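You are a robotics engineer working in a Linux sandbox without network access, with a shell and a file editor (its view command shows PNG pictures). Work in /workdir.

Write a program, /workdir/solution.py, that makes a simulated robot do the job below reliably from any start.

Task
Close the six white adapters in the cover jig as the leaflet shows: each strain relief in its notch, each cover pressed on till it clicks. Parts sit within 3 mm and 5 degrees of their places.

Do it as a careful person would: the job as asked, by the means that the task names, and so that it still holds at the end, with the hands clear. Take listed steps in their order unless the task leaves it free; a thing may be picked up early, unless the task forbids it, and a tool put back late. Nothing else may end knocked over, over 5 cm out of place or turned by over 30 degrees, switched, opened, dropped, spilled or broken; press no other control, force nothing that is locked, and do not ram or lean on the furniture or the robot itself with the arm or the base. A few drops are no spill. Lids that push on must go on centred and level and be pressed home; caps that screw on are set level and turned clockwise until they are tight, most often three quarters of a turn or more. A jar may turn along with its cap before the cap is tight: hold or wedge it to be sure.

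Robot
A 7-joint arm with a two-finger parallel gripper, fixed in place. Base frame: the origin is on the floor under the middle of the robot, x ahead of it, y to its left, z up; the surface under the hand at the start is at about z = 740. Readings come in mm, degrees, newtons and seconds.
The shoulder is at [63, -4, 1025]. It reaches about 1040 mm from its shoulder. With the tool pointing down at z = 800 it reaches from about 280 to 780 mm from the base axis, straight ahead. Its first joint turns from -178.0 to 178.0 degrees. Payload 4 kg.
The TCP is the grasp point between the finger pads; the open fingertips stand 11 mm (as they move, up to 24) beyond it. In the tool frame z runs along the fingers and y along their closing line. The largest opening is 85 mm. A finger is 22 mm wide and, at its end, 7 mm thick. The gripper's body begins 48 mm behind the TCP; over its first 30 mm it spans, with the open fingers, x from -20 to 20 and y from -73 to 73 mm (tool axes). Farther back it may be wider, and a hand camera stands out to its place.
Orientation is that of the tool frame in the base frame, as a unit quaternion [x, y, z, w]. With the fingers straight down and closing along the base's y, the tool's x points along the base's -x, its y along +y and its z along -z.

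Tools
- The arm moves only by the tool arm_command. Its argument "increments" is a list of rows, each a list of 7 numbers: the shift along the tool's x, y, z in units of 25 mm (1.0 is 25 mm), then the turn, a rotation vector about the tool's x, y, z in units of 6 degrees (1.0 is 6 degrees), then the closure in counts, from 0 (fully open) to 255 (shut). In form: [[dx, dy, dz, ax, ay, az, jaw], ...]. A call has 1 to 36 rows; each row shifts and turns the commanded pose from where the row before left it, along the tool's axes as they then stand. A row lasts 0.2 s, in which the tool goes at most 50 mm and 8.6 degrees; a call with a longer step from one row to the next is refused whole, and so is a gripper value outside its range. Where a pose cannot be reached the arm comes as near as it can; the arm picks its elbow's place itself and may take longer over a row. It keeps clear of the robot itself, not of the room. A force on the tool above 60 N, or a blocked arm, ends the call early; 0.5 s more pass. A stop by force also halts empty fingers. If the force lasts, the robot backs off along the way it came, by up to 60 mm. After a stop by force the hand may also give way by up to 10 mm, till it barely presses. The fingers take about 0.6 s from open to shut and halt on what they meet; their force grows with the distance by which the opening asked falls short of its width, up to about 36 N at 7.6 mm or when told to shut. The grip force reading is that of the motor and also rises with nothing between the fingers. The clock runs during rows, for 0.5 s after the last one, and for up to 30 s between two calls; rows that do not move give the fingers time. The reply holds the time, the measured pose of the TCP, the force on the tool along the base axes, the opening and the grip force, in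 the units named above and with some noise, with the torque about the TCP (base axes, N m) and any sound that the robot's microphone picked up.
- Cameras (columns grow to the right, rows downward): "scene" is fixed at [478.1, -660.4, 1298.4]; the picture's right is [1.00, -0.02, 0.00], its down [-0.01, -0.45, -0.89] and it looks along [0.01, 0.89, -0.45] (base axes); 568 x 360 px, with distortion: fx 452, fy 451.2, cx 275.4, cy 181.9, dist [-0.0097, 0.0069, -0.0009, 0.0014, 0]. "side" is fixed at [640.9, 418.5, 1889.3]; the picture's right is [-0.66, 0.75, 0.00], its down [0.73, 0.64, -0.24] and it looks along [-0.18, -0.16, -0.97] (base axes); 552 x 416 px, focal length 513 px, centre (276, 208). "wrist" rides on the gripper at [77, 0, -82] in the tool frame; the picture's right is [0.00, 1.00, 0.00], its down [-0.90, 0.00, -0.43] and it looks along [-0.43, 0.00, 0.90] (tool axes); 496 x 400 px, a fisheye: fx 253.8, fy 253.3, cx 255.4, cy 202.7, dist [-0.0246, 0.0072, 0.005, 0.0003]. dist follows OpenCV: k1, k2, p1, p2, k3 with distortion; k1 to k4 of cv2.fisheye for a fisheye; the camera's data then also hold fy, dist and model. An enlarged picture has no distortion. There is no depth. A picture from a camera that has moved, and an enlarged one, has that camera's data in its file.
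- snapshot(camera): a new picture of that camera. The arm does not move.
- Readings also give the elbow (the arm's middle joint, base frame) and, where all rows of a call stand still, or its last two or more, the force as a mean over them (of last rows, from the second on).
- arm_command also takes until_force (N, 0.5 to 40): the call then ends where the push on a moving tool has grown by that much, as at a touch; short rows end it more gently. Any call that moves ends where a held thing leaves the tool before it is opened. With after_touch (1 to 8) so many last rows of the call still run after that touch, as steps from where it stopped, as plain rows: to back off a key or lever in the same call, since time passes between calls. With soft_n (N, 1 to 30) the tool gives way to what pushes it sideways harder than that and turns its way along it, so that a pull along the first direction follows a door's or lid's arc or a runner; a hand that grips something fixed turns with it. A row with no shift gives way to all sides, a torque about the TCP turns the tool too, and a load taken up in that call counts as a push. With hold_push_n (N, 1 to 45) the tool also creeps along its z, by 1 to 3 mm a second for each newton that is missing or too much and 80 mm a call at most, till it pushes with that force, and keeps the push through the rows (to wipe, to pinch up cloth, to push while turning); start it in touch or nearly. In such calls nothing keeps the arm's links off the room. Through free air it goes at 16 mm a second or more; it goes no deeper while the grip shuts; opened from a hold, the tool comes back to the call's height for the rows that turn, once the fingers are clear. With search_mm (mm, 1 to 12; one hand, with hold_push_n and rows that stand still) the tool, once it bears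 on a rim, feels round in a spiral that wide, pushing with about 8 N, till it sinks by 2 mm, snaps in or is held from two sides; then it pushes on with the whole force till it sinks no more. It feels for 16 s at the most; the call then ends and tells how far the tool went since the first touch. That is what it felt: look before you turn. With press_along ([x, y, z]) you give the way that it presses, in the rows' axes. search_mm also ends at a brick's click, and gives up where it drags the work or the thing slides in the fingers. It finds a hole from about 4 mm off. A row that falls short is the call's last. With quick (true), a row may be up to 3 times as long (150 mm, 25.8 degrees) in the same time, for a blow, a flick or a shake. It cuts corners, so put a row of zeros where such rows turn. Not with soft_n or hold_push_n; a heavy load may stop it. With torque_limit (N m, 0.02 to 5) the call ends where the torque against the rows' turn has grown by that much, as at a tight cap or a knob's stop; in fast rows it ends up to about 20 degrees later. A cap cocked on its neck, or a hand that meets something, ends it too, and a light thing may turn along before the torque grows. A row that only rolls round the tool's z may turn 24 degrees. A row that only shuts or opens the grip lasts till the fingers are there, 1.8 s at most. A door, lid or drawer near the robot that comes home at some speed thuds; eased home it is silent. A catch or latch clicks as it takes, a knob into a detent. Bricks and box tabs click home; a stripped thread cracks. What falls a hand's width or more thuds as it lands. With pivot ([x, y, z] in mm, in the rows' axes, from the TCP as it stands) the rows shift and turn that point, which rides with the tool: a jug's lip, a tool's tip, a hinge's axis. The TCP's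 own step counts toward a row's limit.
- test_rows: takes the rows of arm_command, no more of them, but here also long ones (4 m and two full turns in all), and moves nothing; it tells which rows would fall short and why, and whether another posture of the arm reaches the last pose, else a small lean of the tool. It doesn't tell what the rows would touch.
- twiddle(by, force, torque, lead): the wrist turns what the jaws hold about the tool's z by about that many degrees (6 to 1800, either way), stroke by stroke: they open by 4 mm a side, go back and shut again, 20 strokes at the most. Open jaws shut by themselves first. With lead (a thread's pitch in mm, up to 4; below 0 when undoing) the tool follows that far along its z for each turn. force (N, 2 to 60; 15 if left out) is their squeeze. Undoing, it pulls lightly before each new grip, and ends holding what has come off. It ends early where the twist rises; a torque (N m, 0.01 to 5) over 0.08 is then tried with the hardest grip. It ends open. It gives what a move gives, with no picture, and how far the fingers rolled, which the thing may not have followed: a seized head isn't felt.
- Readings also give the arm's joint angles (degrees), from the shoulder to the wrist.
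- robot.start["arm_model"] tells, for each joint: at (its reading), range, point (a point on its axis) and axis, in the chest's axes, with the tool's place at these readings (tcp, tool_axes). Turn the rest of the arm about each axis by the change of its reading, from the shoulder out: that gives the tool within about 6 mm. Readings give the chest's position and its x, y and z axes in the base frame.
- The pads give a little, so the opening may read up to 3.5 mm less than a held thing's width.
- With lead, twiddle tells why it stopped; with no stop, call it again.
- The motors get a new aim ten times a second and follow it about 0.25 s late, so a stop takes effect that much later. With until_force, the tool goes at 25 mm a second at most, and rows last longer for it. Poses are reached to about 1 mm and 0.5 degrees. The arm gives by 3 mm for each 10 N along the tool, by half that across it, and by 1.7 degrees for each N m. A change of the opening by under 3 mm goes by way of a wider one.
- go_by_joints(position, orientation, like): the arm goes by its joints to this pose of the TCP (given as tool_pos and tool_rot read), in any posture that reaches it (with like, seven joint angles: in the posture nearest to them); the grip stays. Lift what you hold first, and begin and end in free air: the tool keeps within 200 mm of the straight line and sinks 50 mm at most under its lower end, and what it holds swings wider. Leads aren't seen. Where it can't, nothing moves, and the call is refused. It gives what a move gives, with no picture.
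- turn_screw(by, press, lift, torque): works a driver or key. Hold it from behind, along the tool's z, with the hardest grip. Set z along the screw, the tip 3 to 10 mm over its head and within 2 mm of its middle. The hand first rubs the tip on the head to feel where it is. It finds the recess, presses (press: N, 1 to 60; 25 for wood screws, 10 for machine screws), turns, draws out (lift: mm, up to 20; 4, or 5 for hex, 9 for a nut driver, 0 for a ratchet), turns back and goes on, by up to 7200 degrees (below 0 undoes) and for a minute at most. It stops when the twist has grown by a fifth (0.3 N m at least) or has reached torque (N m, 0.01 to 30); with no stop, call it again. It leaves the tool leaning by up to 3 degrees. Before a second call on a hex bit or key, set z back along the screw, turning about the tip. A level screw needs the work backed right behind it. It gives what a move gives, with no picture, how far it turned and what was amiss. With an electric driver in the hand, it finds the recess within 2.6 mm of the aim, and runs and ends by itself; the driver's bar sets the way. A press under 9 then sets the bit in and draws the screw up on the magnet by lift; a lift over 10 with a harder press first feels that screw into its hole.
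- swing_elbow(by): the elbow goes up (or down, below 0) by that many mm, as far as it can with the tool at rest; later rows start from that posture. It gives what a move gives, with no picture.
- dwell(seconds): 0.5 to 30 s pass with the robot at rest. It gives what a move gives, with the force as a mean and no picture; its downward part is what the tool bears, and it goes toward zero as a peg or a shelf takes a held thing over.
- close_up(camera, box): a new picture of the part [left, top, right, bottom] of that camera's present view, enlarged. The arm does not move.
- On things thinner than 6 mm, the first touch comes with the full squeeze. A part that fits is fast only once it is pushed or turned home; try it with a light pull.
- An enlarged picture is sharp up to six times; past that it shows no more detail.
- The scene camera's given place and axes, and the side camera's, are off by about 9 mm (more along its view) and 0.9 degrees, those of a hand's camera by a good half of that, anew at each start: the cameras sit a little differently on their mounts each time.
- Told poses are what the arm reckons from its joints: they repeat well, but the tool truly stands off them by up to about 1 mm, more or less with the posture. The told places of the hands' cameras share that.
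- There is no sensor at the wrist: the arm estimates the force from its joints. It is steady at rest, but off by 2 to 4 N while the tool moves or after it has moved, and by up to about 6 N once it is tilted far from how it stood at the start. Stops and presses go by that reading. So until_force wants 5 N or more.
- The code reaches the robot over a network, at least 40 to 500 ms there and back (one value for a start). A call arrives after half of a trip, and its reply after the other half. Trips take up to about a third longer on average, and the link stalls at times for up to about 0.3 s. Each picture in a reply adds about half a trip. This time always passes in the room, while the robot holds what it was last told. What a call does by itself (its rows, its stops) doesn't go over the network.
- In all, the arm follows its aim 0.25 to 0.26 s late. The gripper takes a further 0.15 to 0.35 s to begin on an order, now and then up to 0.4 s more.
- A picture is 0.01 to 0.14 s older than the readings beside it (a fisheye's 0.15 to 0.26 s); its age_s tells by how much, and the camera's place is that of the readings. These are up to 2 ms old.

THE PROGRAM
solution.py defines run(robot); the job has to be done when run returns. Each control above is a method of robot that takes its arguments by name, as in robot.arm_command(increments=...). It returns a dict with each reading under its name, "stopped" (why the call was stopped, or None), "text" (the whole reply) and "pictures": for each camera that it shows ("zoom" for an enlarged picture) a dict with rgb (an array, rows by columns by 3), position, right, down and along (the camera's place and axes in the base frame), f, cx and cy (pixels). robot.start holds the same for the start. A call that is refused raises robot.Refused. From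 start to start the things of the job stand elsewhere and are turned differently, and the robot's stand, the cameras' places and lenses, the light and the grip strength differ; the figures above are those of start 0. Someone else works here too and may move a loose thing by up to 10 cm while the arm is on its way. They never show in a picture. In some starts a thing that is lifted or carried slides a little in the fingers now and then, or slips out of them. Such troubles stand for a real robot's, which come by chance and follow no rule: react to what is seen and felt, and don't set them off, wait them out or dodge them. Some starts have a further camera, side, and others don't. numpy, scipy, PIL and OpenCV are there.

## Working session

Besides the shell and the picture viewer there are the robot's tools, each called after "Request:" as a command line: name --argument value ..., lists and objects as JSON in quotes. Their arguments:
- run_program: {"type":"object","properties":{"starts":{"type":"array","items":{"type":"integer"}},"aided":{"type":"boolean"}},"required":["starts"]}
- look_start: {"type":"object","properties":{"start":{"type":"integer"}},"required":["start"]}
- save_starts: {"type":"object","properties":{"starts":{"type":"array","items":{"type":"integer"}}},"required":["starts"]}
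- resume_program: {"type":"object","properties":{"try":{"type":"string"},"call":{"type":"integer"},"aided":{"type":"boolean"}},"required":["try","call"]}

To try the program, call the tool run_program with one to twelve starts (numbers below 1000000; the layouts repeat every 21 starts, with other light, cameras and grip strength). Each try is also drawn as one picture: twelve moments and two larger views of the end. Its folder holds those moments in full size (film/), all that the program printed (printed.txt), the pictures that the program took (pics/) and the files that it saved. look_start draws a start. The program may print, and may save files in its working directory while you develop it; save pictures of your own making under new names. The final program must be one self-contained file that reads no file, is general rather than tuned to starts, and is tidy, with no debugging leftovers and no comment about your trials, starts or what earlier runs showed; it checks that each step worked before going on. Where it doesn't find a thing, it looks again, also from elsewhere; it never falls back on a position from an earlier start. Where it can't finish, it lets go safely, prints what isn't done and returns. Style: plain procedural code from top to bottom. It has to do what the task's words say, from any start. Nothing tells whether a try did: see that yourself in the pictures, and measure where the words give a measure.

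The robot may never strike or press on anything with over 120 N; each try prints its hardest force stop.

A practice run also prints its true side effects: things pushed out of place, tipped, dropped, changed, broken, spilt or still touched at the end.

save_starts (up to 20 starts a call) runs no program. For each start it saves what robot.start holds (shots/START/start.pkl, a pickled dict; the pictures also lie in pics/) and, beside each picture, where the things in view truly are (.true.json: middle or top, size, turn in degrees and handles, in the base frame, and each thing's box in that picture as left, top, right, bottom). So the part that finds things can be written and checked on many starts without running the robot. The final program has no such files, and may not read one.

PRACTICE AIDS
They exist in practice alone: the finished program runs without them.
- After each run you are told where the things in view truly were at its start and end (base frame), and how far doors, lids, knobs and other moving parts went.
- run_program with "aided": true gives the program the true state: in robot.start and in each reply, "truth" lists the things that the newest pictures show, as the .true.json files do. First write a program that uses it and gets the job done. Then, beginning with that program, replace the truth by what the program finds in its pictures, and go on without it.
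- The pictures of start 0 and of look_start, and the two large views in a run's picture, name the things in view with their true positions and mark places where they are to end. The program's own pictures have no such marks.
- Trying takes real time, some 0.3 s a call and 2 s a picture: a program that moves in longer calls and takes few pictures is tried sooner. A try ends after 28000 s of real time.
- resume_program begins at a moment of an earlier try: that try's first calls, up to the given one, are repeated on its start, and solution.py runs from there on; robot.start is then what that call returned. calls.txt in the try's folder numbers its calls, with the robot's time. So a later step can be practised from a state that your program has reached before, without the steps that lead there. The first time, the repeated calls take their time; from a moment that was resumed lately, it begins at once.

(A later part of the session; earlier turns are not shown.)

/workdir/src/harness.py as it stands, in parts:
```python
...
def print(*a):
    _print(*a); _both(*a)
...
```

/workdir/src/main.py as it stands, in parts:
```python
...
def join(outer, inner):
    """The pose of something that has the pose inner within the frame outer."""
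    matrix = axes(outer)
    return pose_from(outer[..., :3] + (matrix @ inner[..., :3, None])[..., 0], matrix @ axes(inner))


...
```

Request:
run_program --starts '[19,11,10,2,12,14,9,3,4,8,15,18]' --aided true

```text
start 19: the program ran to its end; ended at 902 s after 595 calls; force stops 0; side effects: none; picture: runs/032_start19/film.png
truly, at the start (base frame, mm): open white adapter middle [330.0, 606.0, 764.0], turned -45.0 degrees; open white adapter middle [391.0, 545.0, 764.0], turned -45.0 degrees; open white adapter middle [452.0, 484.0, 764.0], turned -45.0 degrees; open white adapter middle [513.0, 424.0, 764.0], turned -45.0 degrees; open white adapter middle [573.0, 363.0, 764.0], turned -45.0 degrees; open white adapter middle [634.0, 302.0, 764.0], turned -45.0 degrees; white strain relief middle [282.0, 543.0, 753.0], turned -57.0 degrees; white strain relief middle [347.0, 478.0, 753.0], turned -35.0 degrees; white strain relief middle [405.0, 420.0, 753.0], turned -53.0 degrees; white strain relief middle [470.0, 355.0, 753.0], turned -31.0 degrees; white strain relief middle [526.0, 299.0, 753.0], turned -55.0 degrees; white strain relief middle [590.0, 235.0, 753.0], turned -36.0 degrees; white adapter cover middle [94.0, 631.0, 749.0], turned -168.0 degrees; white adapter cover middle [222.0, 693.0, 749.0], turned 28.0 degrees; white adapter cover middle [396.0, 784.0, 749.0], turned -137.0 degrees; white adapter cover middle [832.0, 225.0, 749.0], turned 73.0 degrees
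truly, at the end (base frame, mm): open white adapter middle [331.0, 606.0, 764.0], turned -45.0 degrees; open white adapter middle [391.0, 546.0, 764.0], turned -45.0 degrees; open white adapter middle [452.0, 484.0, 764.0], turned -45.0 degrees; open white adapter middle [513.0, 424.0, 764.0], turned -45.0 degrees; open white adapter middle [574.0, 362.0, 764.0], turned -45.0 degrees; open white adapter middle [635.0, 301.0, 764.0], turned -45.0 degrees; white strain relief middle [302.0, 554.0, 765.0], turned -46.0 degrees; white strain relief middle [361.0, 493.0, 766.0], turned -43.0 degrees; white strain relief middle [423.0, 432.0, 765.0], turned -45.0 degrees; white strain relief middle [484.0, 371.0, 766.0], turned -44.0 degrees; white strain relief middle [544.0, 310.0, 765.0], turned -45.0 degrees; white strain relief middle [605.0, 249.0, 766.0], turned -44.0 degrees; white adapter cover middle [331.0, 606.0, 776.0], turned -45.0 degrees; white adapter cover middle [391.0, 546.0, 776.0], turned -45.0 degrees; white adapter cover middle [452.0, 484.0, 776.0], turned -45.0 degrees; white adapter cover middle [513.0, 424.0, 776.0], turned -45.0 degrees

start 11: the program ran to its end; ended at 730 s after 475 calls; force stops 0; side effects: none; picture: runs/032_start11/film.png
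truly, at the start (base frame, mm): open white adapter middle [512.0, 295.0, 764.0], turned -90.0 degrees; open white adapter middle [512.0, 209.0, 764.0], turned -90.0 degrees; open white adapter middle [512.0, 123.0, 764.0], turned -90.0 degrees; open white adapter middle [512.0, 37.0, 764.0], turned -90.0 degrees; open white adapter middle [512.0, -49.0, 764.0], turned -90.0 degrees; open white adapter middle [512.0, -135.0, 764.0], turned -90.0 degrees; white strain relief middle [433.0, 284.0, 753.0], turned -102.0 degrees; white strain relief middle [433.0, 193.0, 753.0], turned -80.0 degrees; white strain relief middle [433.0, 111.0, 753.0], turned -98.0 degrees; white strain relief middle [433.0, 19.0, 753.0], turned -76.0 degrees; white strain relief middle [433.0, -60.0, 753.0], turned -100.0 degrees; white strain relief middle [433.0, -151.0, 753.0], turned -81.0 degrees; white adapter cover middle [338.0, 433.0, 749.0], turned -141.0 degrees; white adapter cover middle [713.0, 362.0, 749.0], turned -82.0 degrees; white adapter cover middle [695.0, 480.0, 749.0], turned -99.0 degrees; white adapter cover middle [689.0, -286.0, 749.0], turned 100.0 degrees
truly, at the end (base frame, mm): open white adapter middle [512.0, 296.0, 764.0], turned -91.0 degrees; open white adapter middle [512.0, 209.0, 764.0], turned -90.0 degrees; open white adapter middle [512.0, 124.0, 764.0], turned -90.0 degrees; open white adapter middle [512.0, 37.0, 764.0], turned -90.0 degrees; open white adapter middle [512.0, -49.0, 764.0], turned -90.0 degrees; open white adapter middle [512.0, -134.0, 764.0], turned -90.0 degrees; white strain relief middle [454.0, 280.0, 765.0], turned -91.0 degrees; white strain relief middle [454.0, 193.0, 766.0], turned -90.0 degrees; white strain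 relief middle [454.0, 108.0, 765.0], turned -92.0 degrees; white strain relief middle [454.0, 21.0, 765.0], turned -90.0 degrees; white strain relief middle [455.0, -65.0, 765.0], turned -91.0 degrees; white strain relief middle [454.0, -150.0, 766.0], turned -90.0 degrees; white adapter cover middle [512.0, 296.0, 776.0], turned -91.0 degrees; white adapter cover middle [512.0, 124.0, 776.0], turned -90.0 degrees; white adapter cover middle [512.0, 209.0, 776.0], turned -90.0 degrees; white adapter cover middle [512.0, 37.0, 776.0], turned -90.0 degrees

start 10: the program ran to its end; ended at 860 s after 467 calls; force stops 0; side effects: none; picture: runs/032_start10/film.png
truly, at the start (base frame, mm): open white adapter middle [366.0, 571.0, 764.0], turned -45.0 degrees; open white adapter middle [426.0, 510.0, 764.0], turned -45.0 degrees; open white adapter middle [487.0, 449.0, 764.0], turned -45.0 degrees; open white adapter middle [548.0, 388.0, 764.0], turned -45.0 degrees; open white adapter middle [609.0, 327.0, 764.0], turned -45.0 degrees; open white adapter middle [670.0, 267.0, 764.0], turned -45.0 degrees; white strain relief middle [318.0, 507.0, 753.0], turned -57.0 degrees; white strain relief middle [383.0, 442.0, 753.0], turned -35.0 degrees; white strain relief middle [440.0, 385.0, 753.0], turned -53.0 degrees; white strain relief middle [505.0, 320.0, 753.0], turned -31.0 degrees; white strain relief middle [561.0, 264.0, 753.0], turned -55.0 degrees; white strain relief middle [626.0, 199.0, 753.0], turned -36.0 degrees; white adapter cover middle [186.0, 541.0, 749.0], turned -134.0 degrees; white adapter cover middle [262.0, 670.0, 749.0], turned -129.0 degrees; white adapter cover middle [356.0, 786.0, 749.0], turned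 -20.0 degrees; white adapter cover middle [911.0, 289.0, 749.0], turned 24.0 degrees
truly, at the end (base frame, mm): open white adapter middle [366.0, 571.0, 764.0], turned -45.0 degrees; open white adapter middle [426.0, 510.0, 764.0], turned -45.0 degrees; open white adapter middle [487.0, 449.0, 764.0], turned -45.0 degrees; open white adapter middle [548.0, 388.0, 764.0], turned -45.0 degrees; open white adapter middle [609.0, 327.0, 764.0], turned -45.0 degrees; open white adapter middle [670.0, 267.0, 764.0], turned -45.0 degrees; white strain relief middle [337.0, 519.0, 766.0], turned -47.0 degrees; white strain relief middle [397.0, 458.0, 765.0], turned -45.0 degrees; white strain relief middle [458.0, 397.0, 766.0], turned -46.0 degrees; white strain relief middle [519.0, 336.0, 766.0], turned -42.0 degrees; white strain relief middle [580.0, 275.0, 765.0], turned -45.0 degrees; white strain relief middle [640.0, 215.0, 765.0], turned -45.0 degrees; white adapter cover middle [366.0, 571.0, 776.0], turned -45.0 degrees; white adapter cover middle [426.0, 510.0, 776.0], turned -45.0 degrees; white adapter cover middle [487.0, 449.0, 776.0], turned -45.0 degrees; white adapter cover middle [548.0, 388.0, 776.0], turned -45.0 degrees

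start 2: the program ran to its end; ended at 809 s after 477 calls; force stops 0; side effects: none; picture: runs/032_start2/film.png
truly, at the start (base frame, mm): open white adapter middle [295.0, 641.0, 764.0], turned -45.0 degrees; open white adapter middle [356.0, 581.0, 764.0], turned -45.0 degrees; open white adapter middle [416.0, 520.0, 764.0], turned -45.0 degrees; open white adapter middle [477.0, 459.0, 764.0], turned -45.0 degrees; open white adapter middle [538.0, 398.0, 764.0], turned -45.0 degrees; open white adapter middle [599.0, 337.0, 764.0], turned -45.0 degrees; white strain relief middle [247.0, 578.0, 753.0], turned -57.0 degrees; white strain relief middle [312.0, 513.0, 753.0], turned -35.0 degrees; white strain relief middle [369.0, 456.0, 753.0], turned -53.0 degrees; white strain relief middle [434.0, 391.0, 753.0], turned -31.0 degrees; white strain relief middle [491.0, 334.0, 753.0], turned -55.0 degrees; white strain relief middle [555.0, 270.0, 753.0], turned -36.0 degrees; white adapter cover middle [127.0, 660.0, 749.0], turned -1.0 degrees; white adapter cover middle [229.0, 875.0, 749.0], turned -113.0 degrees; white adapter cover middle [353.0, 831.0, 749.0], turned -64.0 degrees; white adapter cover middle [767.0, 430.0, 749.0], turned 147.0 degrees
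truly, at the end (base frame, mm): open white adapter middle [295.0, 641.0, 764.0], turned -44.0 degrees; open white adapter middle [356.0, 581.0, 764.0], turned -45.0 degrees; open white adapter middle [416.0, 519.0, 764.0], turned -45.0 degrees; open white adapter middle [478.0, 458.0, 764.0], turned -45.0 degrees; open white adapter middle [538.0, 398.0, 764.0], turned -44.0 degrees; open white adapter middle [599.0, 337.0, 764.0], turned -44.0 degrees; white strain relief middle [266.0, 588.0, 766.0], turned -45.0 degrees; white strain relief middle [327.0, 528.0, 765.0], turned -45.0 degrees; white strain relief middle [387.0, 467.0, 765.0], turned -46.0 degrees; white strain relief middle [449.0, 406.0, 766.0], turned -44.0 degrees; white strain relief middle [510.0, 345.0, 766.0], turned -46.0 degrees; white strain relief middle [570.0, 284.0, 765.0], turned -46.0 degrees; white adapter cover middle [295.0, 641.0, 776.0], turned -44.0 degrees; white adapter cover middle [416.0, 519.0, 776.0], turned -45.0 degrees; white adapter cover middle [356.0, 581.0, 776.0], turned -45.0 degrees; white adapter cover middle [478.0, 458.0, 776.0], turned -45.0 degrees

start 12: the program ran to its end; ended at 828 s after 488 calls; force stops 1, the hardest at 60 N; side effects: none; picture: runs/032_start12/film.png
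truly, at the start (base frame, mm): open white adapter middle [366.0, 571.0, 764.0], turned -45.0 degrees; open white adapter middle [426.0, 510.0, 764.0], turned -45.0 degrees; open white adapter middle [487.0, 449.0, 764.0], turned -45.0 degrees; open white adapter middle [548.0, 388.0, 764.0], turned -45.0 degrees; open white adapter middle [609.0, 327.0, 764.0], turned -45.0 degrees; open white adapter middle [670.0, 267.0, 764.0], turned -45.0 degrees; white strain relief middle [318.0, 507.0, 753.0], turned -57.0 degrees; white strain relief middle [383.0, 442.0, 753.0], turned -35.0 degrees; white strain relief middle [440.0, 385.0, 753.0], turned -53.0 degrees; white strain relief middle [505.0, 320.0, 753.0], turned -31.0 degrees; white strain relief middle [561.0, 264.0, 753.0], turned -55.0 degrees; white strain relief middle [626.0, 199.0, 753.0], turned -36.0 degrees; white adapter cover middle [125.0, 545.0, 749.0], turned -171.0 degrees; white adapter cover middle [264.0, 672.0, 749.0], turned -176.0 degrees; white adapter cover middle [450.0, 752.0, 749.0], turned 85.0 degrees; white adapter cover middle [862.0, 333.0, 749.0], turned 129.0 degrees
truly, at the end (base frame, mm): open white adapter middle [366.0, 571.0, 764.0], turned -45.0 degrees; open white adapter middle [427.0, 510.0, 764.0], turned -45.0 degrees; open white adapter middle [487.0, 448.0, 764.0], turned -45.0 degrees; open white adapter middle [548.0, 388.0, 764.0], turned -45.0 degrees; open white adapter middle [609.0, 327.0, 764.0], turned -44.0 degrees; open white adapter middle [670.0, 267.0, 764.0], turned -45.0 degrees; white strain relief middle [336.0, 519.0, 766.0], turned -47.0 degrees; white strain relief middle [398.0, 458.0, 766.0], turned -45.0 degrees; white strain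 relief middle [458.0, 396.0, 765.0], turned -45.0 degrees; white strain relief middle [519.0, 336.0, 766.0], turned -43.0 degrees; white strain relief middle [580.0, 274.0, 765.0], turned -43.0 degrees; white strain relief middle [641.0, 215.0, 765.0], turned -45.0 degrees; white adapter cover middle [366.0, 571.0, 776.0], turned -45.0 degrees; white adapter cover middle [427.0, 510.0, 776.0], turned -45.0 degrees; white adapter cover middle [487.0, 448.0, 776.0], turned -45.0 degrees; white adapter cover middle [548.0, 388.0, 776.0], turned -45.0 degrees

start 14: the program ran to its end; ended at 852 s after 527 calls; force stops 0; side effects: none; picture: runs/032_start14/film.png
truly, at the start (base frame, mm): open white adapter middle [366.0, 571.0, 764.0], turned -45.0 degrees; open white adapter middle [426.0, 510.0, 764.0], turned -45.0 degrees; open white adapter middle [487.0, 449.0, 764.0], turned -45.0 degrees; open white adapter middle [548.0, 388.0, 764.0], turned -45.0 degrees; open white adapter middle [609.0, 327.0, 764.0], turned -45.0 degrees; open white adapter middle [670.0, 267.0, 764.0], turned -45.0 degrees; white strain relief middle [318.0, 507.0, 753.0], turned -57.0 degrees; white strain relief middle [383.0, 442.0, 753.0], turned -35.0 degrees; white strain relief middle [440.0, 385.0, 753.0], turned -53.0 degrees; white strain relief middle [505.0, 320.0, 753.0], turned -31.0 degrees; white strain relief middle [561.0, 264.0, 753.0], turned -55.0 degrees; white strain relief middle [626.0, 199.0, 753.0], turned -36.0 degrees; white adapter cover middle [198.0, 515.0, 749.0], turned -51.0 degrees; white adapter cover middle [156.0, 728.0, 749.0], turned -60.0 degrees; white adapter cover middle [348.0, 795.0, 749.0], turned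 37.0 degrees; white adapter cover middle [848.0, 325.0, 749.0], turned -124.0 degrees
truly, at the end (base frame, mm): open white adapter middle [366.0, 571.0, 764.0], turned -45.0 degrees; open white adapter middle [427.0, 510.0, 764.0], turned -45.0 degrees; open white adapter middle [487.0, 449.0, 764.0], turned -45.0 degrees; open white adapter middle [548.0, 389.0, 764.0], turned -46.0 degrees; open white adapter middle [609.0, 328.0, 764.0], turned -45.0 degrees; open white adapter middle [670.0, 267.0, 764.0], turned -45.0 degrees; white strain relief middle [337.0, 520.0, 765.0], turned -46.0 degrees; white strain relief middle [397.0, 458.0, 766.0], turned -45.0 degrees; white strain relief middle [457.0, 398.0, 766.0], turned -48.0 degrees; white strain relief middle [517.0, 337.0, 765.0], turned -47.0 degrees; white strain relief middle [579.0, 276.0, 766.0], turned -46.0 degrees; white strain relief middle [639.0, 215.0, 765.0], turned -46.0 degrees; white adapter cover middle [366.0, 571.0, 776.0], turned -45.0 degrees; white adapter cover middle [427.0, 510.0, 776.0], turned -45.0 degrees; white adapter cover middle [487.0, 449.0, 776.0], turned -45.0 degrees; white adapter cover middle [548.0, 389.0, 776.0], turned -46.0 degrees

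start 9: the program ran to its end; ended at 756 s after 470 calls; force stops 0; side effects: none; picture: runs/032_start9/film.png
truly, at the start (base frame, mm): open white adapter middle [295.0, 500.0, 764.0], turned -45.0 degrees; open white adapter middle [356.0, 439.0, 764.0], turned -45.0 degrees; open white adapter middle [416.0, 378.0, 764.0], turned -45.0 degrees; open white adapter middle [477.0, 317.0, 764.0], turned -45.0 degrees; open white adapter middle [538.0, 257.0, 764.0], turned -45.0 degrees; open white adapter middle [599.0, 196.0, 764.0], turned -45.0 degrees; white strain relief middle [247.0, 437.0, 753.0], turned -57.0 degrees; white strain relief middle [312.0, 372.0, 753.0], turned -35.0 degrees; white strain relief middle [369.0, 314.0, 753.0], turned -53.0 degrees; white strain relief middle [434.0, 249.0, 753.0], turned -31.0 degrees; white strain relief middle [491.0, 193.0, 753.0], turned -55.0 degrees; white strain relief middle [555.0, 129.0, 753.0], turned -36.0 degrees; white adapter cover middle [66.0, 493.0, 749.0], turned -81.0 degrees; white adapter cover middle [169.0, 620.0, 749.0], turned 58.0 degrees; white adapter cover middle [278.0, 676.0, 749.0], turned -37.0 degrees; white adapter cover middle [873.0, 212.0, 749.0], turned 11.0 degrees
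truly, at the end (base frame, mm): open white adapter middle [295.0, 500.0, 764.0], turned -45.0 degrees; open white adapter middle [355.0, 439.0, 764.0], turned -45.0 degrees; open white adapter middle [416.0, 378.0, 764.0], turned -45.0 degrees; open white adapter middle [477.0, 317.0, 764.0], turned -45.0 degrees; open white adapter middle [538.0, 257.0, 764.0], turned -45.0 degrees; open white adapter middle [599.0, 196.0, 764.0], turned -46.0 degrees; white strain relief middle [266.0, 448.0, 766.0], turned -47.0 degrees; white strain relief middle [325.0, 387.0, 765.0], turned -46.0 degrees; white strain relief middle [387.0, 326.0, 766.0], turned -47.0 degrees; white strain relief middle [447.0, 265.0, 765.0], turned -45.0 degrees; white strain relief middle [509.0, 205.0, 766.0], turned -46.0 degrees; white strain relief middle [569.0, 145.0, 765.0], turned -47.0 degrees; white adapter cover middle [295.0, 500.0, 776.0], turned -45.0 degrees; white adapter cover middle [355.0, 439.0, 776.0], turned -46.0 degrees; white adapter cover middle [416.0, 378.0, 776.0], turned -45.0 degrees; white adapter cover middle [477.0, 317.0, 776.0], turned -45.0 degrees

start 3: the program ran to its end; ended at 616 s after 388 calls; force stops 0; side effects: none; picture: runs/032_start3/film.png
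truly, at the start (base frame, mm): open white adapter middle [295.0, 500.0, 764.0], turned -45.0 degrees; open white adapter middle [356.0, 439.0, 764.0], turned -45.0 degrees; open white adapter middle [416.0, 378.0, 764.0], turned -45.0 degrees; open white adapter middle [477.0, 317.0, 764.0], turned -45.0 degrees; open white adapter middle [538.0, 257.0, 764.0], turned -45.0 degrees; open white adapter middle [599.0, 196.0, 764.0], turned -45.0 degrees; white strain relief middle [247.0, 437.0, 753.0], turned -57.0 degrees; white strain relief middle [312.0, 372.0, 753.0], turned -35.0 degrees; white strain relief middle [369.0, 314.0, 753.0], turned -53.0 degrees; white strain relief middle [434.0, 249.0, 753.0], turned -31.0 degrees; white strain relief middle [491.0, 193.0, 753.0], turned -55.0 degrees; white strain relief middle [555.0, 129.0, 753.0], turned -36.0 degrees; white adapter cover middle [60.0, 494.0, 749.0], turned 22.0 degrees; white adapter cover middle [167.0, 572.0, 749.0], turned 77.0 degrees; white adapter cover middle [273.0, 704.0, 749.0], turned 104.0 degrees; white adapter cover middle [894.0, 197.0, 749.0], turned -87.0 degrees
truly, at the end (base frame, mm): open white adapter middle [295.0, 500.0, 764.0], turned -45.0 degrees; open white adapter middle [355.0, 438.0, 764.0], turned -45.0 degrees; open white adapter middle [417.0, 378.0, 764.0], turned -45.0 degrees; open white adapter middle [478.0, 317.0, 764.0], turned -45.0 degrees; open white adapter middle [538.0, 256.0, 764.0], turned -45.0 degrees; open white adapter middle [599.0, 196.0, 764.0], turned -45.0 degrees; white strain relief middle [266.0, 448.0, 765.0], turned -45.0 degrees; white strain relief middle [326.0, 386.0, 766.0], turned -43.0 degrees; white strain relief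 middle [387.0, 326.0, 766.0], turned -46.0 degrees; white strain relief middle [448.0, 265.0, 765.0], turned -43.0 degrees; white strain relief middle [509.0, 204.0, 766.0], turned -47.0 degrees; white strain relief middle [570.0, 143.0, 765.0], turned -45.0 degrees; white adapter cover middle [295.0, 500.0, 776.0], turned -45.0 degrees; white adapter cover middle [355.0, 438.0, 776.0], turned -45.0 degrees; white adapter cover middle [417.0, 378.0, 776.0], turned -45.0 degrees; white adapter cover middle [478.0, 317.0, 776.0], turned -45.0 degrees

start 4: the program ran to its end; ended at 670 s after 425 calls; force stops 0; side effects: none; picture: runs/032_start4/film.png
truly, at the start (base frame, mm): open white adapter middle [260.0, 535.0, 764.0], turned -45.0 degrees; open white adapter middle [320.0, 474.0, 764.0], turned -45.0 degrees; open white adapter middle [381.0, 414.0, 764.0], turned -45.0 degrees; open white adapter middle [442.0, 353.0, 764.0], turned -45.0 degrees; open white adapter middle [503.0, 292.0, 764.0], turned -45.0 degrees; open white adapter middle [564.0, 231.0, 764.0], turned -45.0 degrees; white strain relief middle [212.0, 472.0, 753.0], turned -57.0 degrees; white strain relief middle [276.0, 407.0, 753.0], turned -35.0 degrees; white strain relief middle [334.0, 350.0, 753.0], turned -53.0 degrees; white strain relief middle [399.0, 285.0, 753.0], turned -31.0 degrees; white strain relief middle [455.0, 228.0, 753.0], turned -55.0 degrees; white strain relief middle [520.0, 164.0, 753.0], turned -36.0 degrees; white adapter cover middle [13.0, 554.0, 749.0], turned 146.0 degrees; white adapter cover middle [123.0, 642.0, 749.0], turned 20.0 degrees; white adapter cover middle [276.0, 769.0, 749.0], turned -87.0 degrees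; white adapter cover middle [689.0, 113.0, 749.0], turned 122.0 degrees
truly, at the end (base frame, mm): open white adapter middle [260.0, 535.0, 764.0], turned -45.0 degrees; open white adapter middle [320.0, 474.0, 764.0], turned -45.0 degrees; open white adapter middle [381.0, 414.0, 764.0], turned -45.0 degrees; open white adapter middle [441.0, 352.0, 764.0], turned -45.0 degrees; open white adapter middle [503.0, 292.0, 764.0], turned -45.0 degrees; open white adapter middle [564.0, 231.0, 764.0], turned -45.0 degrees; white strain relief middle [230.0, 484.0, 766.0], turned -48.0 degrees; white strain relief middle [291.0, 422.0, 766.0], turned -45.0 degrees; white strain relief middle [352.0, 362.0, 765.0], turned -46.0 degrees; white strain relief middle [412.0, 300.0, 766.0], turned -44.0 degrees; white strain relief middle [473.0, 240.0, 765.0], turned -46.0 degrees; white strain relief middle [534.0, 179.0, 765.0], turned -45.0 degrees; white adapter cover middle [260.0, 535.0, 776.0], turned -45.0 degrees; white adapter cover middle [320.0, 474.0, 776.0], turned -45.0 degrees; white adapter cover middle [381.0, 414.0, 776.0], turned -45.0 degrees; white adapter cover middle [503.0, 292.0, 776.0], turned -45.0 degrees

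start 8: the program ran to its end; ended at 604 s after 403 calls; force stops 0; side effects: none; picture: runs/032_start8/film.png
truly, at the start (base frame, mm): open white adapter middle [330.0, 465.0, 764.0], turned -45.0 degrees; open white adapter middle [391.0, 404.0, 764.0], turned -45.0 degrees; open white adapter middle [452.0, 343.0, 764.0], turned -45.0 degrees; open white adapter middle [513.0, 282.0, 764.0], turned -45.0 degrees; open white adapter middle [573.0, 221.0, 764.0], turned -45.0 degrees; open white adapter middle [634.0, 161.0, 764.0], turned -45.0 degrees; white strain relief middle [282.0, 401.0, 753.0], turned -57.0 degrees; white strain relief middle [347.0, 336.0, 753.0], turned -35.0 degrees; white strain relief middle [405.0, 279.0, 753.0], turned -53.0 degrees; white strain relief middle [470.0, 214.0, 753.0], turned -31.0 degrees; white strain relief middle [526.0, 158.0, 753.0], turned -55.0 degrees; white strain relief middle [590.0, 93.0, 753.0], turned -36.0 degrees; white adapter cover middle [95.0, 444.0, 749.0], turned -107.0 degrees; white adapter cover middle [189.0, 536.0, 749.0], turned 80.0 degrees; white adapter cover middle [280.0, 634.0, 749.0], turned -107.0 degrees; white adapter cover middle [867.0, 202.0, 749.0], turned -41.0 degrees
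truly, at the end (base frame, mm): open white adapter middle [330.0, 465.0, 764.0], turned -45.0 degrees; open white adapter middle [390.0, 403.0, 764.0], turned -45.0 degrees; open white adapter middle [451.0, 344.0, 764.0], turned -45.0 degrees; open white adapter middle [512.0, 282.0, 764.0], turned -46.0 degrees; open white adapter middle [573.0, 222.0, 764.0], turned -45.0 degrees; open white adapter middle [634.0, 160.0, 764.0], turned -45.0 degrees; white strain relief middle [300.0, 413.0, 766.0], turned -47.0 degrees; white strain relief middle [361.0, 351.0, 765.0], turned -45.0 degrees; white strain relief middle [422.0, 292.0, 765.0], turned -46.0 degrees; white strain relief middle [483.0, 230.0, 766.0], turned -45.0 degrees; white strain relief middle [544.0, 170.0, 766.0], turned -46.0 degrees; white strain relief middle [604.0, 108.0, 766.0], turned -45.0 degrees; white adapter cover middle [330.0, 465.0, 776.0], turned -45.0 degrees; white adapter cover middle [390.0, 403.0, 776.0], turned -45.0 degrees; white adapter cover middle [451.0, 344.0, 776.0], turned -45.0 degrees; white adapter cover middle [512.0, 282.0, 776.0], turned -45.0 degrees

start 15: the program ran to its end; ended at 575 s after 395 calls; force stops 0; side effects: none; picture: runs/032_start15/film.png
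truly, at the start (base frame, mm): open white adapter middle [512.0, 145.0, 764.0], turned -90.0 degrees; open white adapter middle [512.0, 59.0, 764.0], turned -90.0 degrees; open white adapter middle [512.0, -27.0, 764.0], turned -90.0 degrees; open white adapter middle [512.0, -113.0, 764.0], turned -90.0 degrees; open white adapter middle [512.0, -199.0, 764.0], turned -90.0 degrees; open white adapter middle [512.0, -285.0, 764.0], turned -90.0 degrees; white strain relief middle [433.0, 134.0, 753.0], turned -102.0 degrees; white strain relief middle [433.0, 43.0, 753.0], turned -80.0 degrees; white strain relief middle [433.0, -39.0, 753.0], turned -98.0 degrees; white strain relief middle [434.0, -131.0, 753.0], turned -76.0 degrees; white strain relief middle [433.0, -210.0, 753.0], turned -100.0 degrees; white strain relief middle [433.0, -301.0, 753.0], turned -81.0 degrees; white adapter cover middle [338.0, 280.0, 749.0], turned -81.0 degrees; white adapter cover middle [467.0, 312.0, 749.0], turned -29.0 degrees; white adapter cover middle [619.0, 267.0, 749.0], turned -20.0 degrees; white adapter cover middle [658.0, -429.0, 749.0], turned 22.0 degrees
truly, at the end (base frame, mm): open white adapter middle [512.0, 146.0, 764.0], turned -90.0 degrees; open white adapter middle [513.0, 60.0, 764.0], turned -90.0 degrees; open white adapter middle [512.0, -27.0, 764.0], turned -90.0 degrees; open white adapter middle [512.0, -112.0, 764.0], turned -90.0 degrees; open white adapter middle [512.0, -199.0, 764.0], turned -90.0 degrees; open white adapter middle [513.0, -285.0, 764.0], turned -90.0 degrees; white strain relief middle [455.0, 130.0, 766.0], turned -89.0 degrees; white strain relief middle [455.0, 44.0, 765.0], turned -90.0 degrees; white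 strain relief middle [454.0, -43.0, 766.0], turned -91.0 degrees; white strain relief middle [454.0, -128.0, 765.0], turned -89.0 degrees; white strain relief middle [455.0, -215.0, 766.0], turned -92.0 degrees; white strain relief middle [455.0, -301.0, 765.0], turned -89.0 degrees; white adapter cover middle [512.0, 146.0, 776.0], turned -90.0 degrees; white adapter cover middle [513.0, 60.0, 776.0], turned -90.0 degrees; white adapter cover middle [512.0, -27.0, 776.0], turned -90.0 degrees; white adapter cover middle [512.0, -112.0, 776.0], turned -90.0 degrees

start 18: the program ran to its end; ended at 523 s after 358 calls; force stops 0; side effects: none; picture: runs/032_start18/film.png
truly, at the start (base frame, mm): open white adapter middle [512.0, 245.0, 764.0], turned -90.0 degrees; open white adapter middle [512.0, 159.0, 764.0], turned -90.0 degrees; open white adapter middle [512.0, 73.0, 764.0], turned -90.0 degrees; open white adapter middle [512.0, -13.0, 764.0], turned -90.0 degrees; open white adapter middle [512.0, -99.0, 764.0], turned -90.0 degrees; open white adapter middle [512.0, -185.0, 764.0], turned -90.0 degrees; white strain relief middle [433.0, 234.0, 753.0], turned -102.0 degrees; white strain relief middle [433.0, 143.0, 753.0], turned -80.0 degrees; white strain relief middle [433.0, 61.0, 753.0], turned -98.0 degrees; white strain relief middle [433.0, -31.0, 753.0], turned -76.0 degrees; white strain relief middle [433.0, -110.0, 753.0], turned -100.0 degrees; white strain relief middle [433.0, -201.0, 753.0], turned -81.0 degrees; white adapter cover middle [346.0, 334.0, 749.0], turned -148.0 degrees; white adapter cover middle [512.0, 445.0, 749.0], turned -138.0 degrees; white adapter cover middle [662.0, 303.0,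 749.0], turned 66.0 degrees; white adapter cover middle [692.0, -300.0, 749.0], turned 135.0 degrees
truly, at the end (base frame, mm): open white adapter middle [512.0, 246.0, 764.0], turned -90.0 degrees; open white adapter middle [511.0, 159.0, 764.0], turned -90.0 degrees; open white adapter middle [512.0, 73.0, 764.0], turned -90.0 degrees; open white adapter middle [512.0, -13.0, 764.0], turned -90.0 degrees; open white adapter middle [512.0, -98.0, 764.0], turned -90.0 degrees; open white adapter middle [512.0, -184.0, 764.0], turned -90.0 degrees; white strain relief middle [455.0, 229.0, 766.0], turned -90.0 degrees; white strain relief middle [453.0, 143.0, 765.0], turned -90.0 degrees; white strain relief middle [454.0, 57.0, 765.0], turned -91.0 degrees; white strain relief middle [454.0, -29.0, 765.0], turned -90.0 degrees; white strain relief middle [455.0, -114.0, 766.0], turned -91.0 degrees; white strain relief middle [455.0, -201.0, 765.0], turned -89.0 degrees; white adapter cover middle [512.0, 246.0, 776.0], turned -90.0 degrees; white adapter cover middle [511.0, 159.0, 776.0], turned -90.0 degrees; white adapter cover middle [512.0, 73.0, 776.0], turned -90.0 degrees; white adapter cover middle [512.0, -13.0, 776.0], turned -90.0 degrees
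```

```bash
cd /workdir; python3 my/tab.py runs/032* | grep -vE '^  [0-5] [-0-9/]+ g\([-0-9 /]+\) PUT c\([-0-9 /]+\)$'; python3 my/tab.py runs/032* | python3 -c "
import sys,re,collections
D=collections.defaultdict(list)
for l in sys.stdin:
    g=re.match(r'  \d (\S+) .*?PUT c\(.*?/(\S+) (\S+)\)',l)
    if g: D[g[1]].append(g[2]+'/'+g[3])
for k in sorted(D): print(k,' '.join(D[k]))
"; grep -B7 -A6 "passed its limit" runs/032_start12/moves.txt | cut -c1-190
```

```text
# 032_start10 NUDGE; 2x SKEW; 2x the fingers did not close squarely on a cove; 6 of 6
  1 12/0/20 g(0 0 0/0 0) PUT c(0 0 4/0 3) c(0 0 4/0 3)
# 032_start11 6 of 6
  0 8/-6/0 g(0 -1 1/0 0) PUT c(0 0 9/0 8) c(-1 0 2/-1 2)
  2 8/-6/12 g(0 0 1/-1 0) PUT c(-2 0 3/-2 3) c(-3 1 4/-3 3) c(-4 1 1/-5 2) c(-4 1 1/-5 1) c(-5 3 2/-5 2) c(-5 2 0/-5 2) c(-2 2 1/-2 1)
# 032_start12 2x SKEW; 3x the fingers did not close squarely on a cove; 6 of 6
  2 10/-7/0 p7:2.8 g(0 0 0/-1 1) PUT c(-1 1 0/-1 1)
  4 8/-6/0 g(1 0 -2/1 2) PUT c(2 1 -3/2 3) c(2 0 -2/2 2)
  5 12/-6/0 p7:3.6 g(0 1 -1/0 0) PUT c(0 0 1/0 2)
# 032_start14 3x SKEW; NUDGE; the fingers did not close squarely on a cove; 6 of 6
  1 12/-6/0 g(0 0 3/0 2) PUT p8:2.2 p22:-0.7 c(0 0 3/0 1)
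  2 8/-6/12 p7:4.3 g(0 0 0/0 0) PUT c(-3 0 2/-3 2)
  3 12/0/20 p7:5.6 p7:5.6 g(0 0 0/0 0) PUT c(0 1 6/-1 6) c(0 0 5/-1 4) c(0 0 4/-1 3) c(1 0 5/0 4) c(-1 0 3/-2 3)
  5 12/-6/15 g(0 0 1/0 1) PUT c(0 1 6/0 6) c(-1 0 4/-1 4)
# 032_start15 the hand did not get where it should (stoppe; 6 of 6
  1 12/-6/15 g(0 1 0/0 1) PUT PUT c(0 1 4/0 4)
# 032_start18 6 of 6
  5 12/0/20 p7:5.7 g(1 0 0/1 0) PUT c(1 0 1/1 1)
# 032_start19 2x NUDGE; 4x SKEW; 4x the fingers did not close squarely on a cove; 6 of 6
  0 8/-6/12 p7:2.8 g(-1 -1 1/-1 1) PUT c(0 1 0/-1 3)
  1 12/0/20 g(2 0 0/1 1) PUT c(1 0 9/1 1) c(2 0 -1/2 1)
  5 12/-6/0 g(0 0 0/0 1) PUT c(-1 0 7/-1 7) c(0 0 5/0 5) c(0 -1 5/0 4) c(1 0 4/1 4)
# 032_start2 NUDGE; 6 of 6
  3 12/-6/0 g(0 0 0/0 0) g(1 0 1/1 1) PUT c(0 0 0/1 1)
  4 8/-6/12 p7:3.0 p7:2.9 p7:3.9 p7:2.9 p7:5.4 g(-2 2 0/-2 2) g(0 2 0/0 2) g(2 3 -1/1 3) g(-1 -1 2/-1 1) PUT c(-2 0 1/-2 1)
# 032_start3 6 of 6
# 032_start4 2x SKEW; the fingers did not close squarely on a cove; the hand did not get where it should (stoppe; 6 of 6
  4 8/-6/0 p7:3.9 g(-1 0 0/-1 0) PUT c(-1 0 0/-1 0)
# 032_start8 6 of 6
  0 8/-6/12 g(-2 -1 2/-2 1) PUT c(-2 -2 3/-2 3) c(-2 -1 2/-2 3)
# 032_start9 NUDGE; 6 of 6
  1 12/0/20 g(0 0 0/0 1) PUT c(-1 1 4/-1 3) c(-1 1 3/-1 3)
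  5 12/-6/0 g(0 0 6/0 6) g(0 0 7/0 7) g(1 0 4/1 4) WIRE g(1 0 4/1 4) PUT c(2 0 4/2 4) c(0 0 5/0 4) c(-1 0 3/-1 3)
10/-7/0 -1/1 -1/1 -1/1 -1/2 1/1 0/1 0/1 -1/0 0/0 -1/1 -1/1 -2/1
12/-6/0 0/2 0/2 0/2 1/3 0/2 -1/7 1/1 2/1 0/1 0/2 2/4
12/-6/15 3/1 1/0 2/1 0/6 0/4 0/1 1/1 0/2 2/2 2/2 1/1 0/2
12/0/20 0/3 0/2 0/4 -1/6 1/2 1/1 1/1 -2/1 0/1 0/1 0/1 -1/3
8/-6/0 0/1 0/8 2/3 -1/0 -1/1 -1/1 0/2 -1/0 -1/0 -1/0 -1/0 -1/1
8/-6/12 -2/1 -2/3 -2/4 -3/2 -2/1 -1/1 -1/3 -2/1 -2/1 -3/1 -2/3 -2/1
== shift_cover ([176.26 -305.15 11.45 173.45 -0 0], [19.47 -0 7.9 180 28 0], [0 0 0 0 -0 0], [-20 -340 11 180 0 0]) t=650.7 call 382
== pick_cover ([176.26 -305.15 11.45 173.45 -0 0], [19.47 -0 7.9 180 28 0], [0 0 0 0 -0 0]) t=650.7 call 382
   383 t=657.5 move3 f=None at [157.23 -303.32 80.41 -6.34 28.03 -0.22] err [0.32 -0.39 0.41 0.2 0.03 -0.22] F [0.3, -1.2, 1.0] w 78.8 j [17, 73, -8, 26, -2, 55, 22] 
measure_cover ([176.26 -305.15 11.45 173.45 -0 0]) -> [176.03 -304.72 10.62 173.3 -0 0]
   385 t=659.5 move1 f=None at [156.39 -302.18 48.31 -6.33 28.14 -0.26] err [-0.3 0.27 -0.22 0.37 0.14 -0.26] F [-0.2, -1.7, 0.0] w 78.8 j [17, 75, -8, 28, -2, 51, 23] 
   386 t=661.6 move1 f=9 at [156.88 -302.4 30.51 -6.84 28.04 0.28] err [0.19 0.05 -0.02 -0.14 0.04 0.28] F [-0.2, -2.0, -0.3] w 78.8 j [17, 76, -8, 28, -3, 50, 23] 
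   387 t=663.3 move1 f=9 at [157.57 -304.94 25.61 -6.8 28.19 -0.78] err [0.89 -2.5 7.08 -0.1 0.19 -0.78] F [0.3, -5.3, 6.7] w 80.0 j [17, 76, -8, 29, -2, 48, 22] 
   !! 388 ['stopped in row 2: the force on the tool passed its limit at 60 N (the readings are from after the stop); the commanded pose is now the measured one']
   388 t=665.3 move0 f=None at [156.91 -297.02 18.41 -6.84 27.39 -0.5] err  F [0.7, -2.0, 1.4] w 0.0 j [18, 77, -7, 29, -2, 49, 22] STOP stopped in row 2: 
   389 t=667.0 move0 f=None at [156.83 -298.51 17.91 -6.47 27.42 -0.47] err  F [0.5, -2.2, -0.1] w 78.4 j [18, 77, -8, 28, -2, 49, 22] 
Setback: the fingers did not close squarely on a cover
   390 t=669.0 move1 f=None at [156.48 -298.15 89.91 -6.47 27.42 -0.47] err [-0.35 0.36 -0.09 0 0 0] F [1.2, -1.1, 0.0] w 78.4 j [18, 73, -7, 25, -2, 57, 21] 
== survey (0) t=669.0 call 390
   391 t=672.4 move3 f=None at [-129.34 0.9 214.41 -0.24 8.23 0.07] err [0.66 0.9 -0.59 -0.24 0.23 0.07] F [1.2, -1.8, 0.5] w 85.2 j [36, 24, -7, 92, 3, 56, 1] 
```

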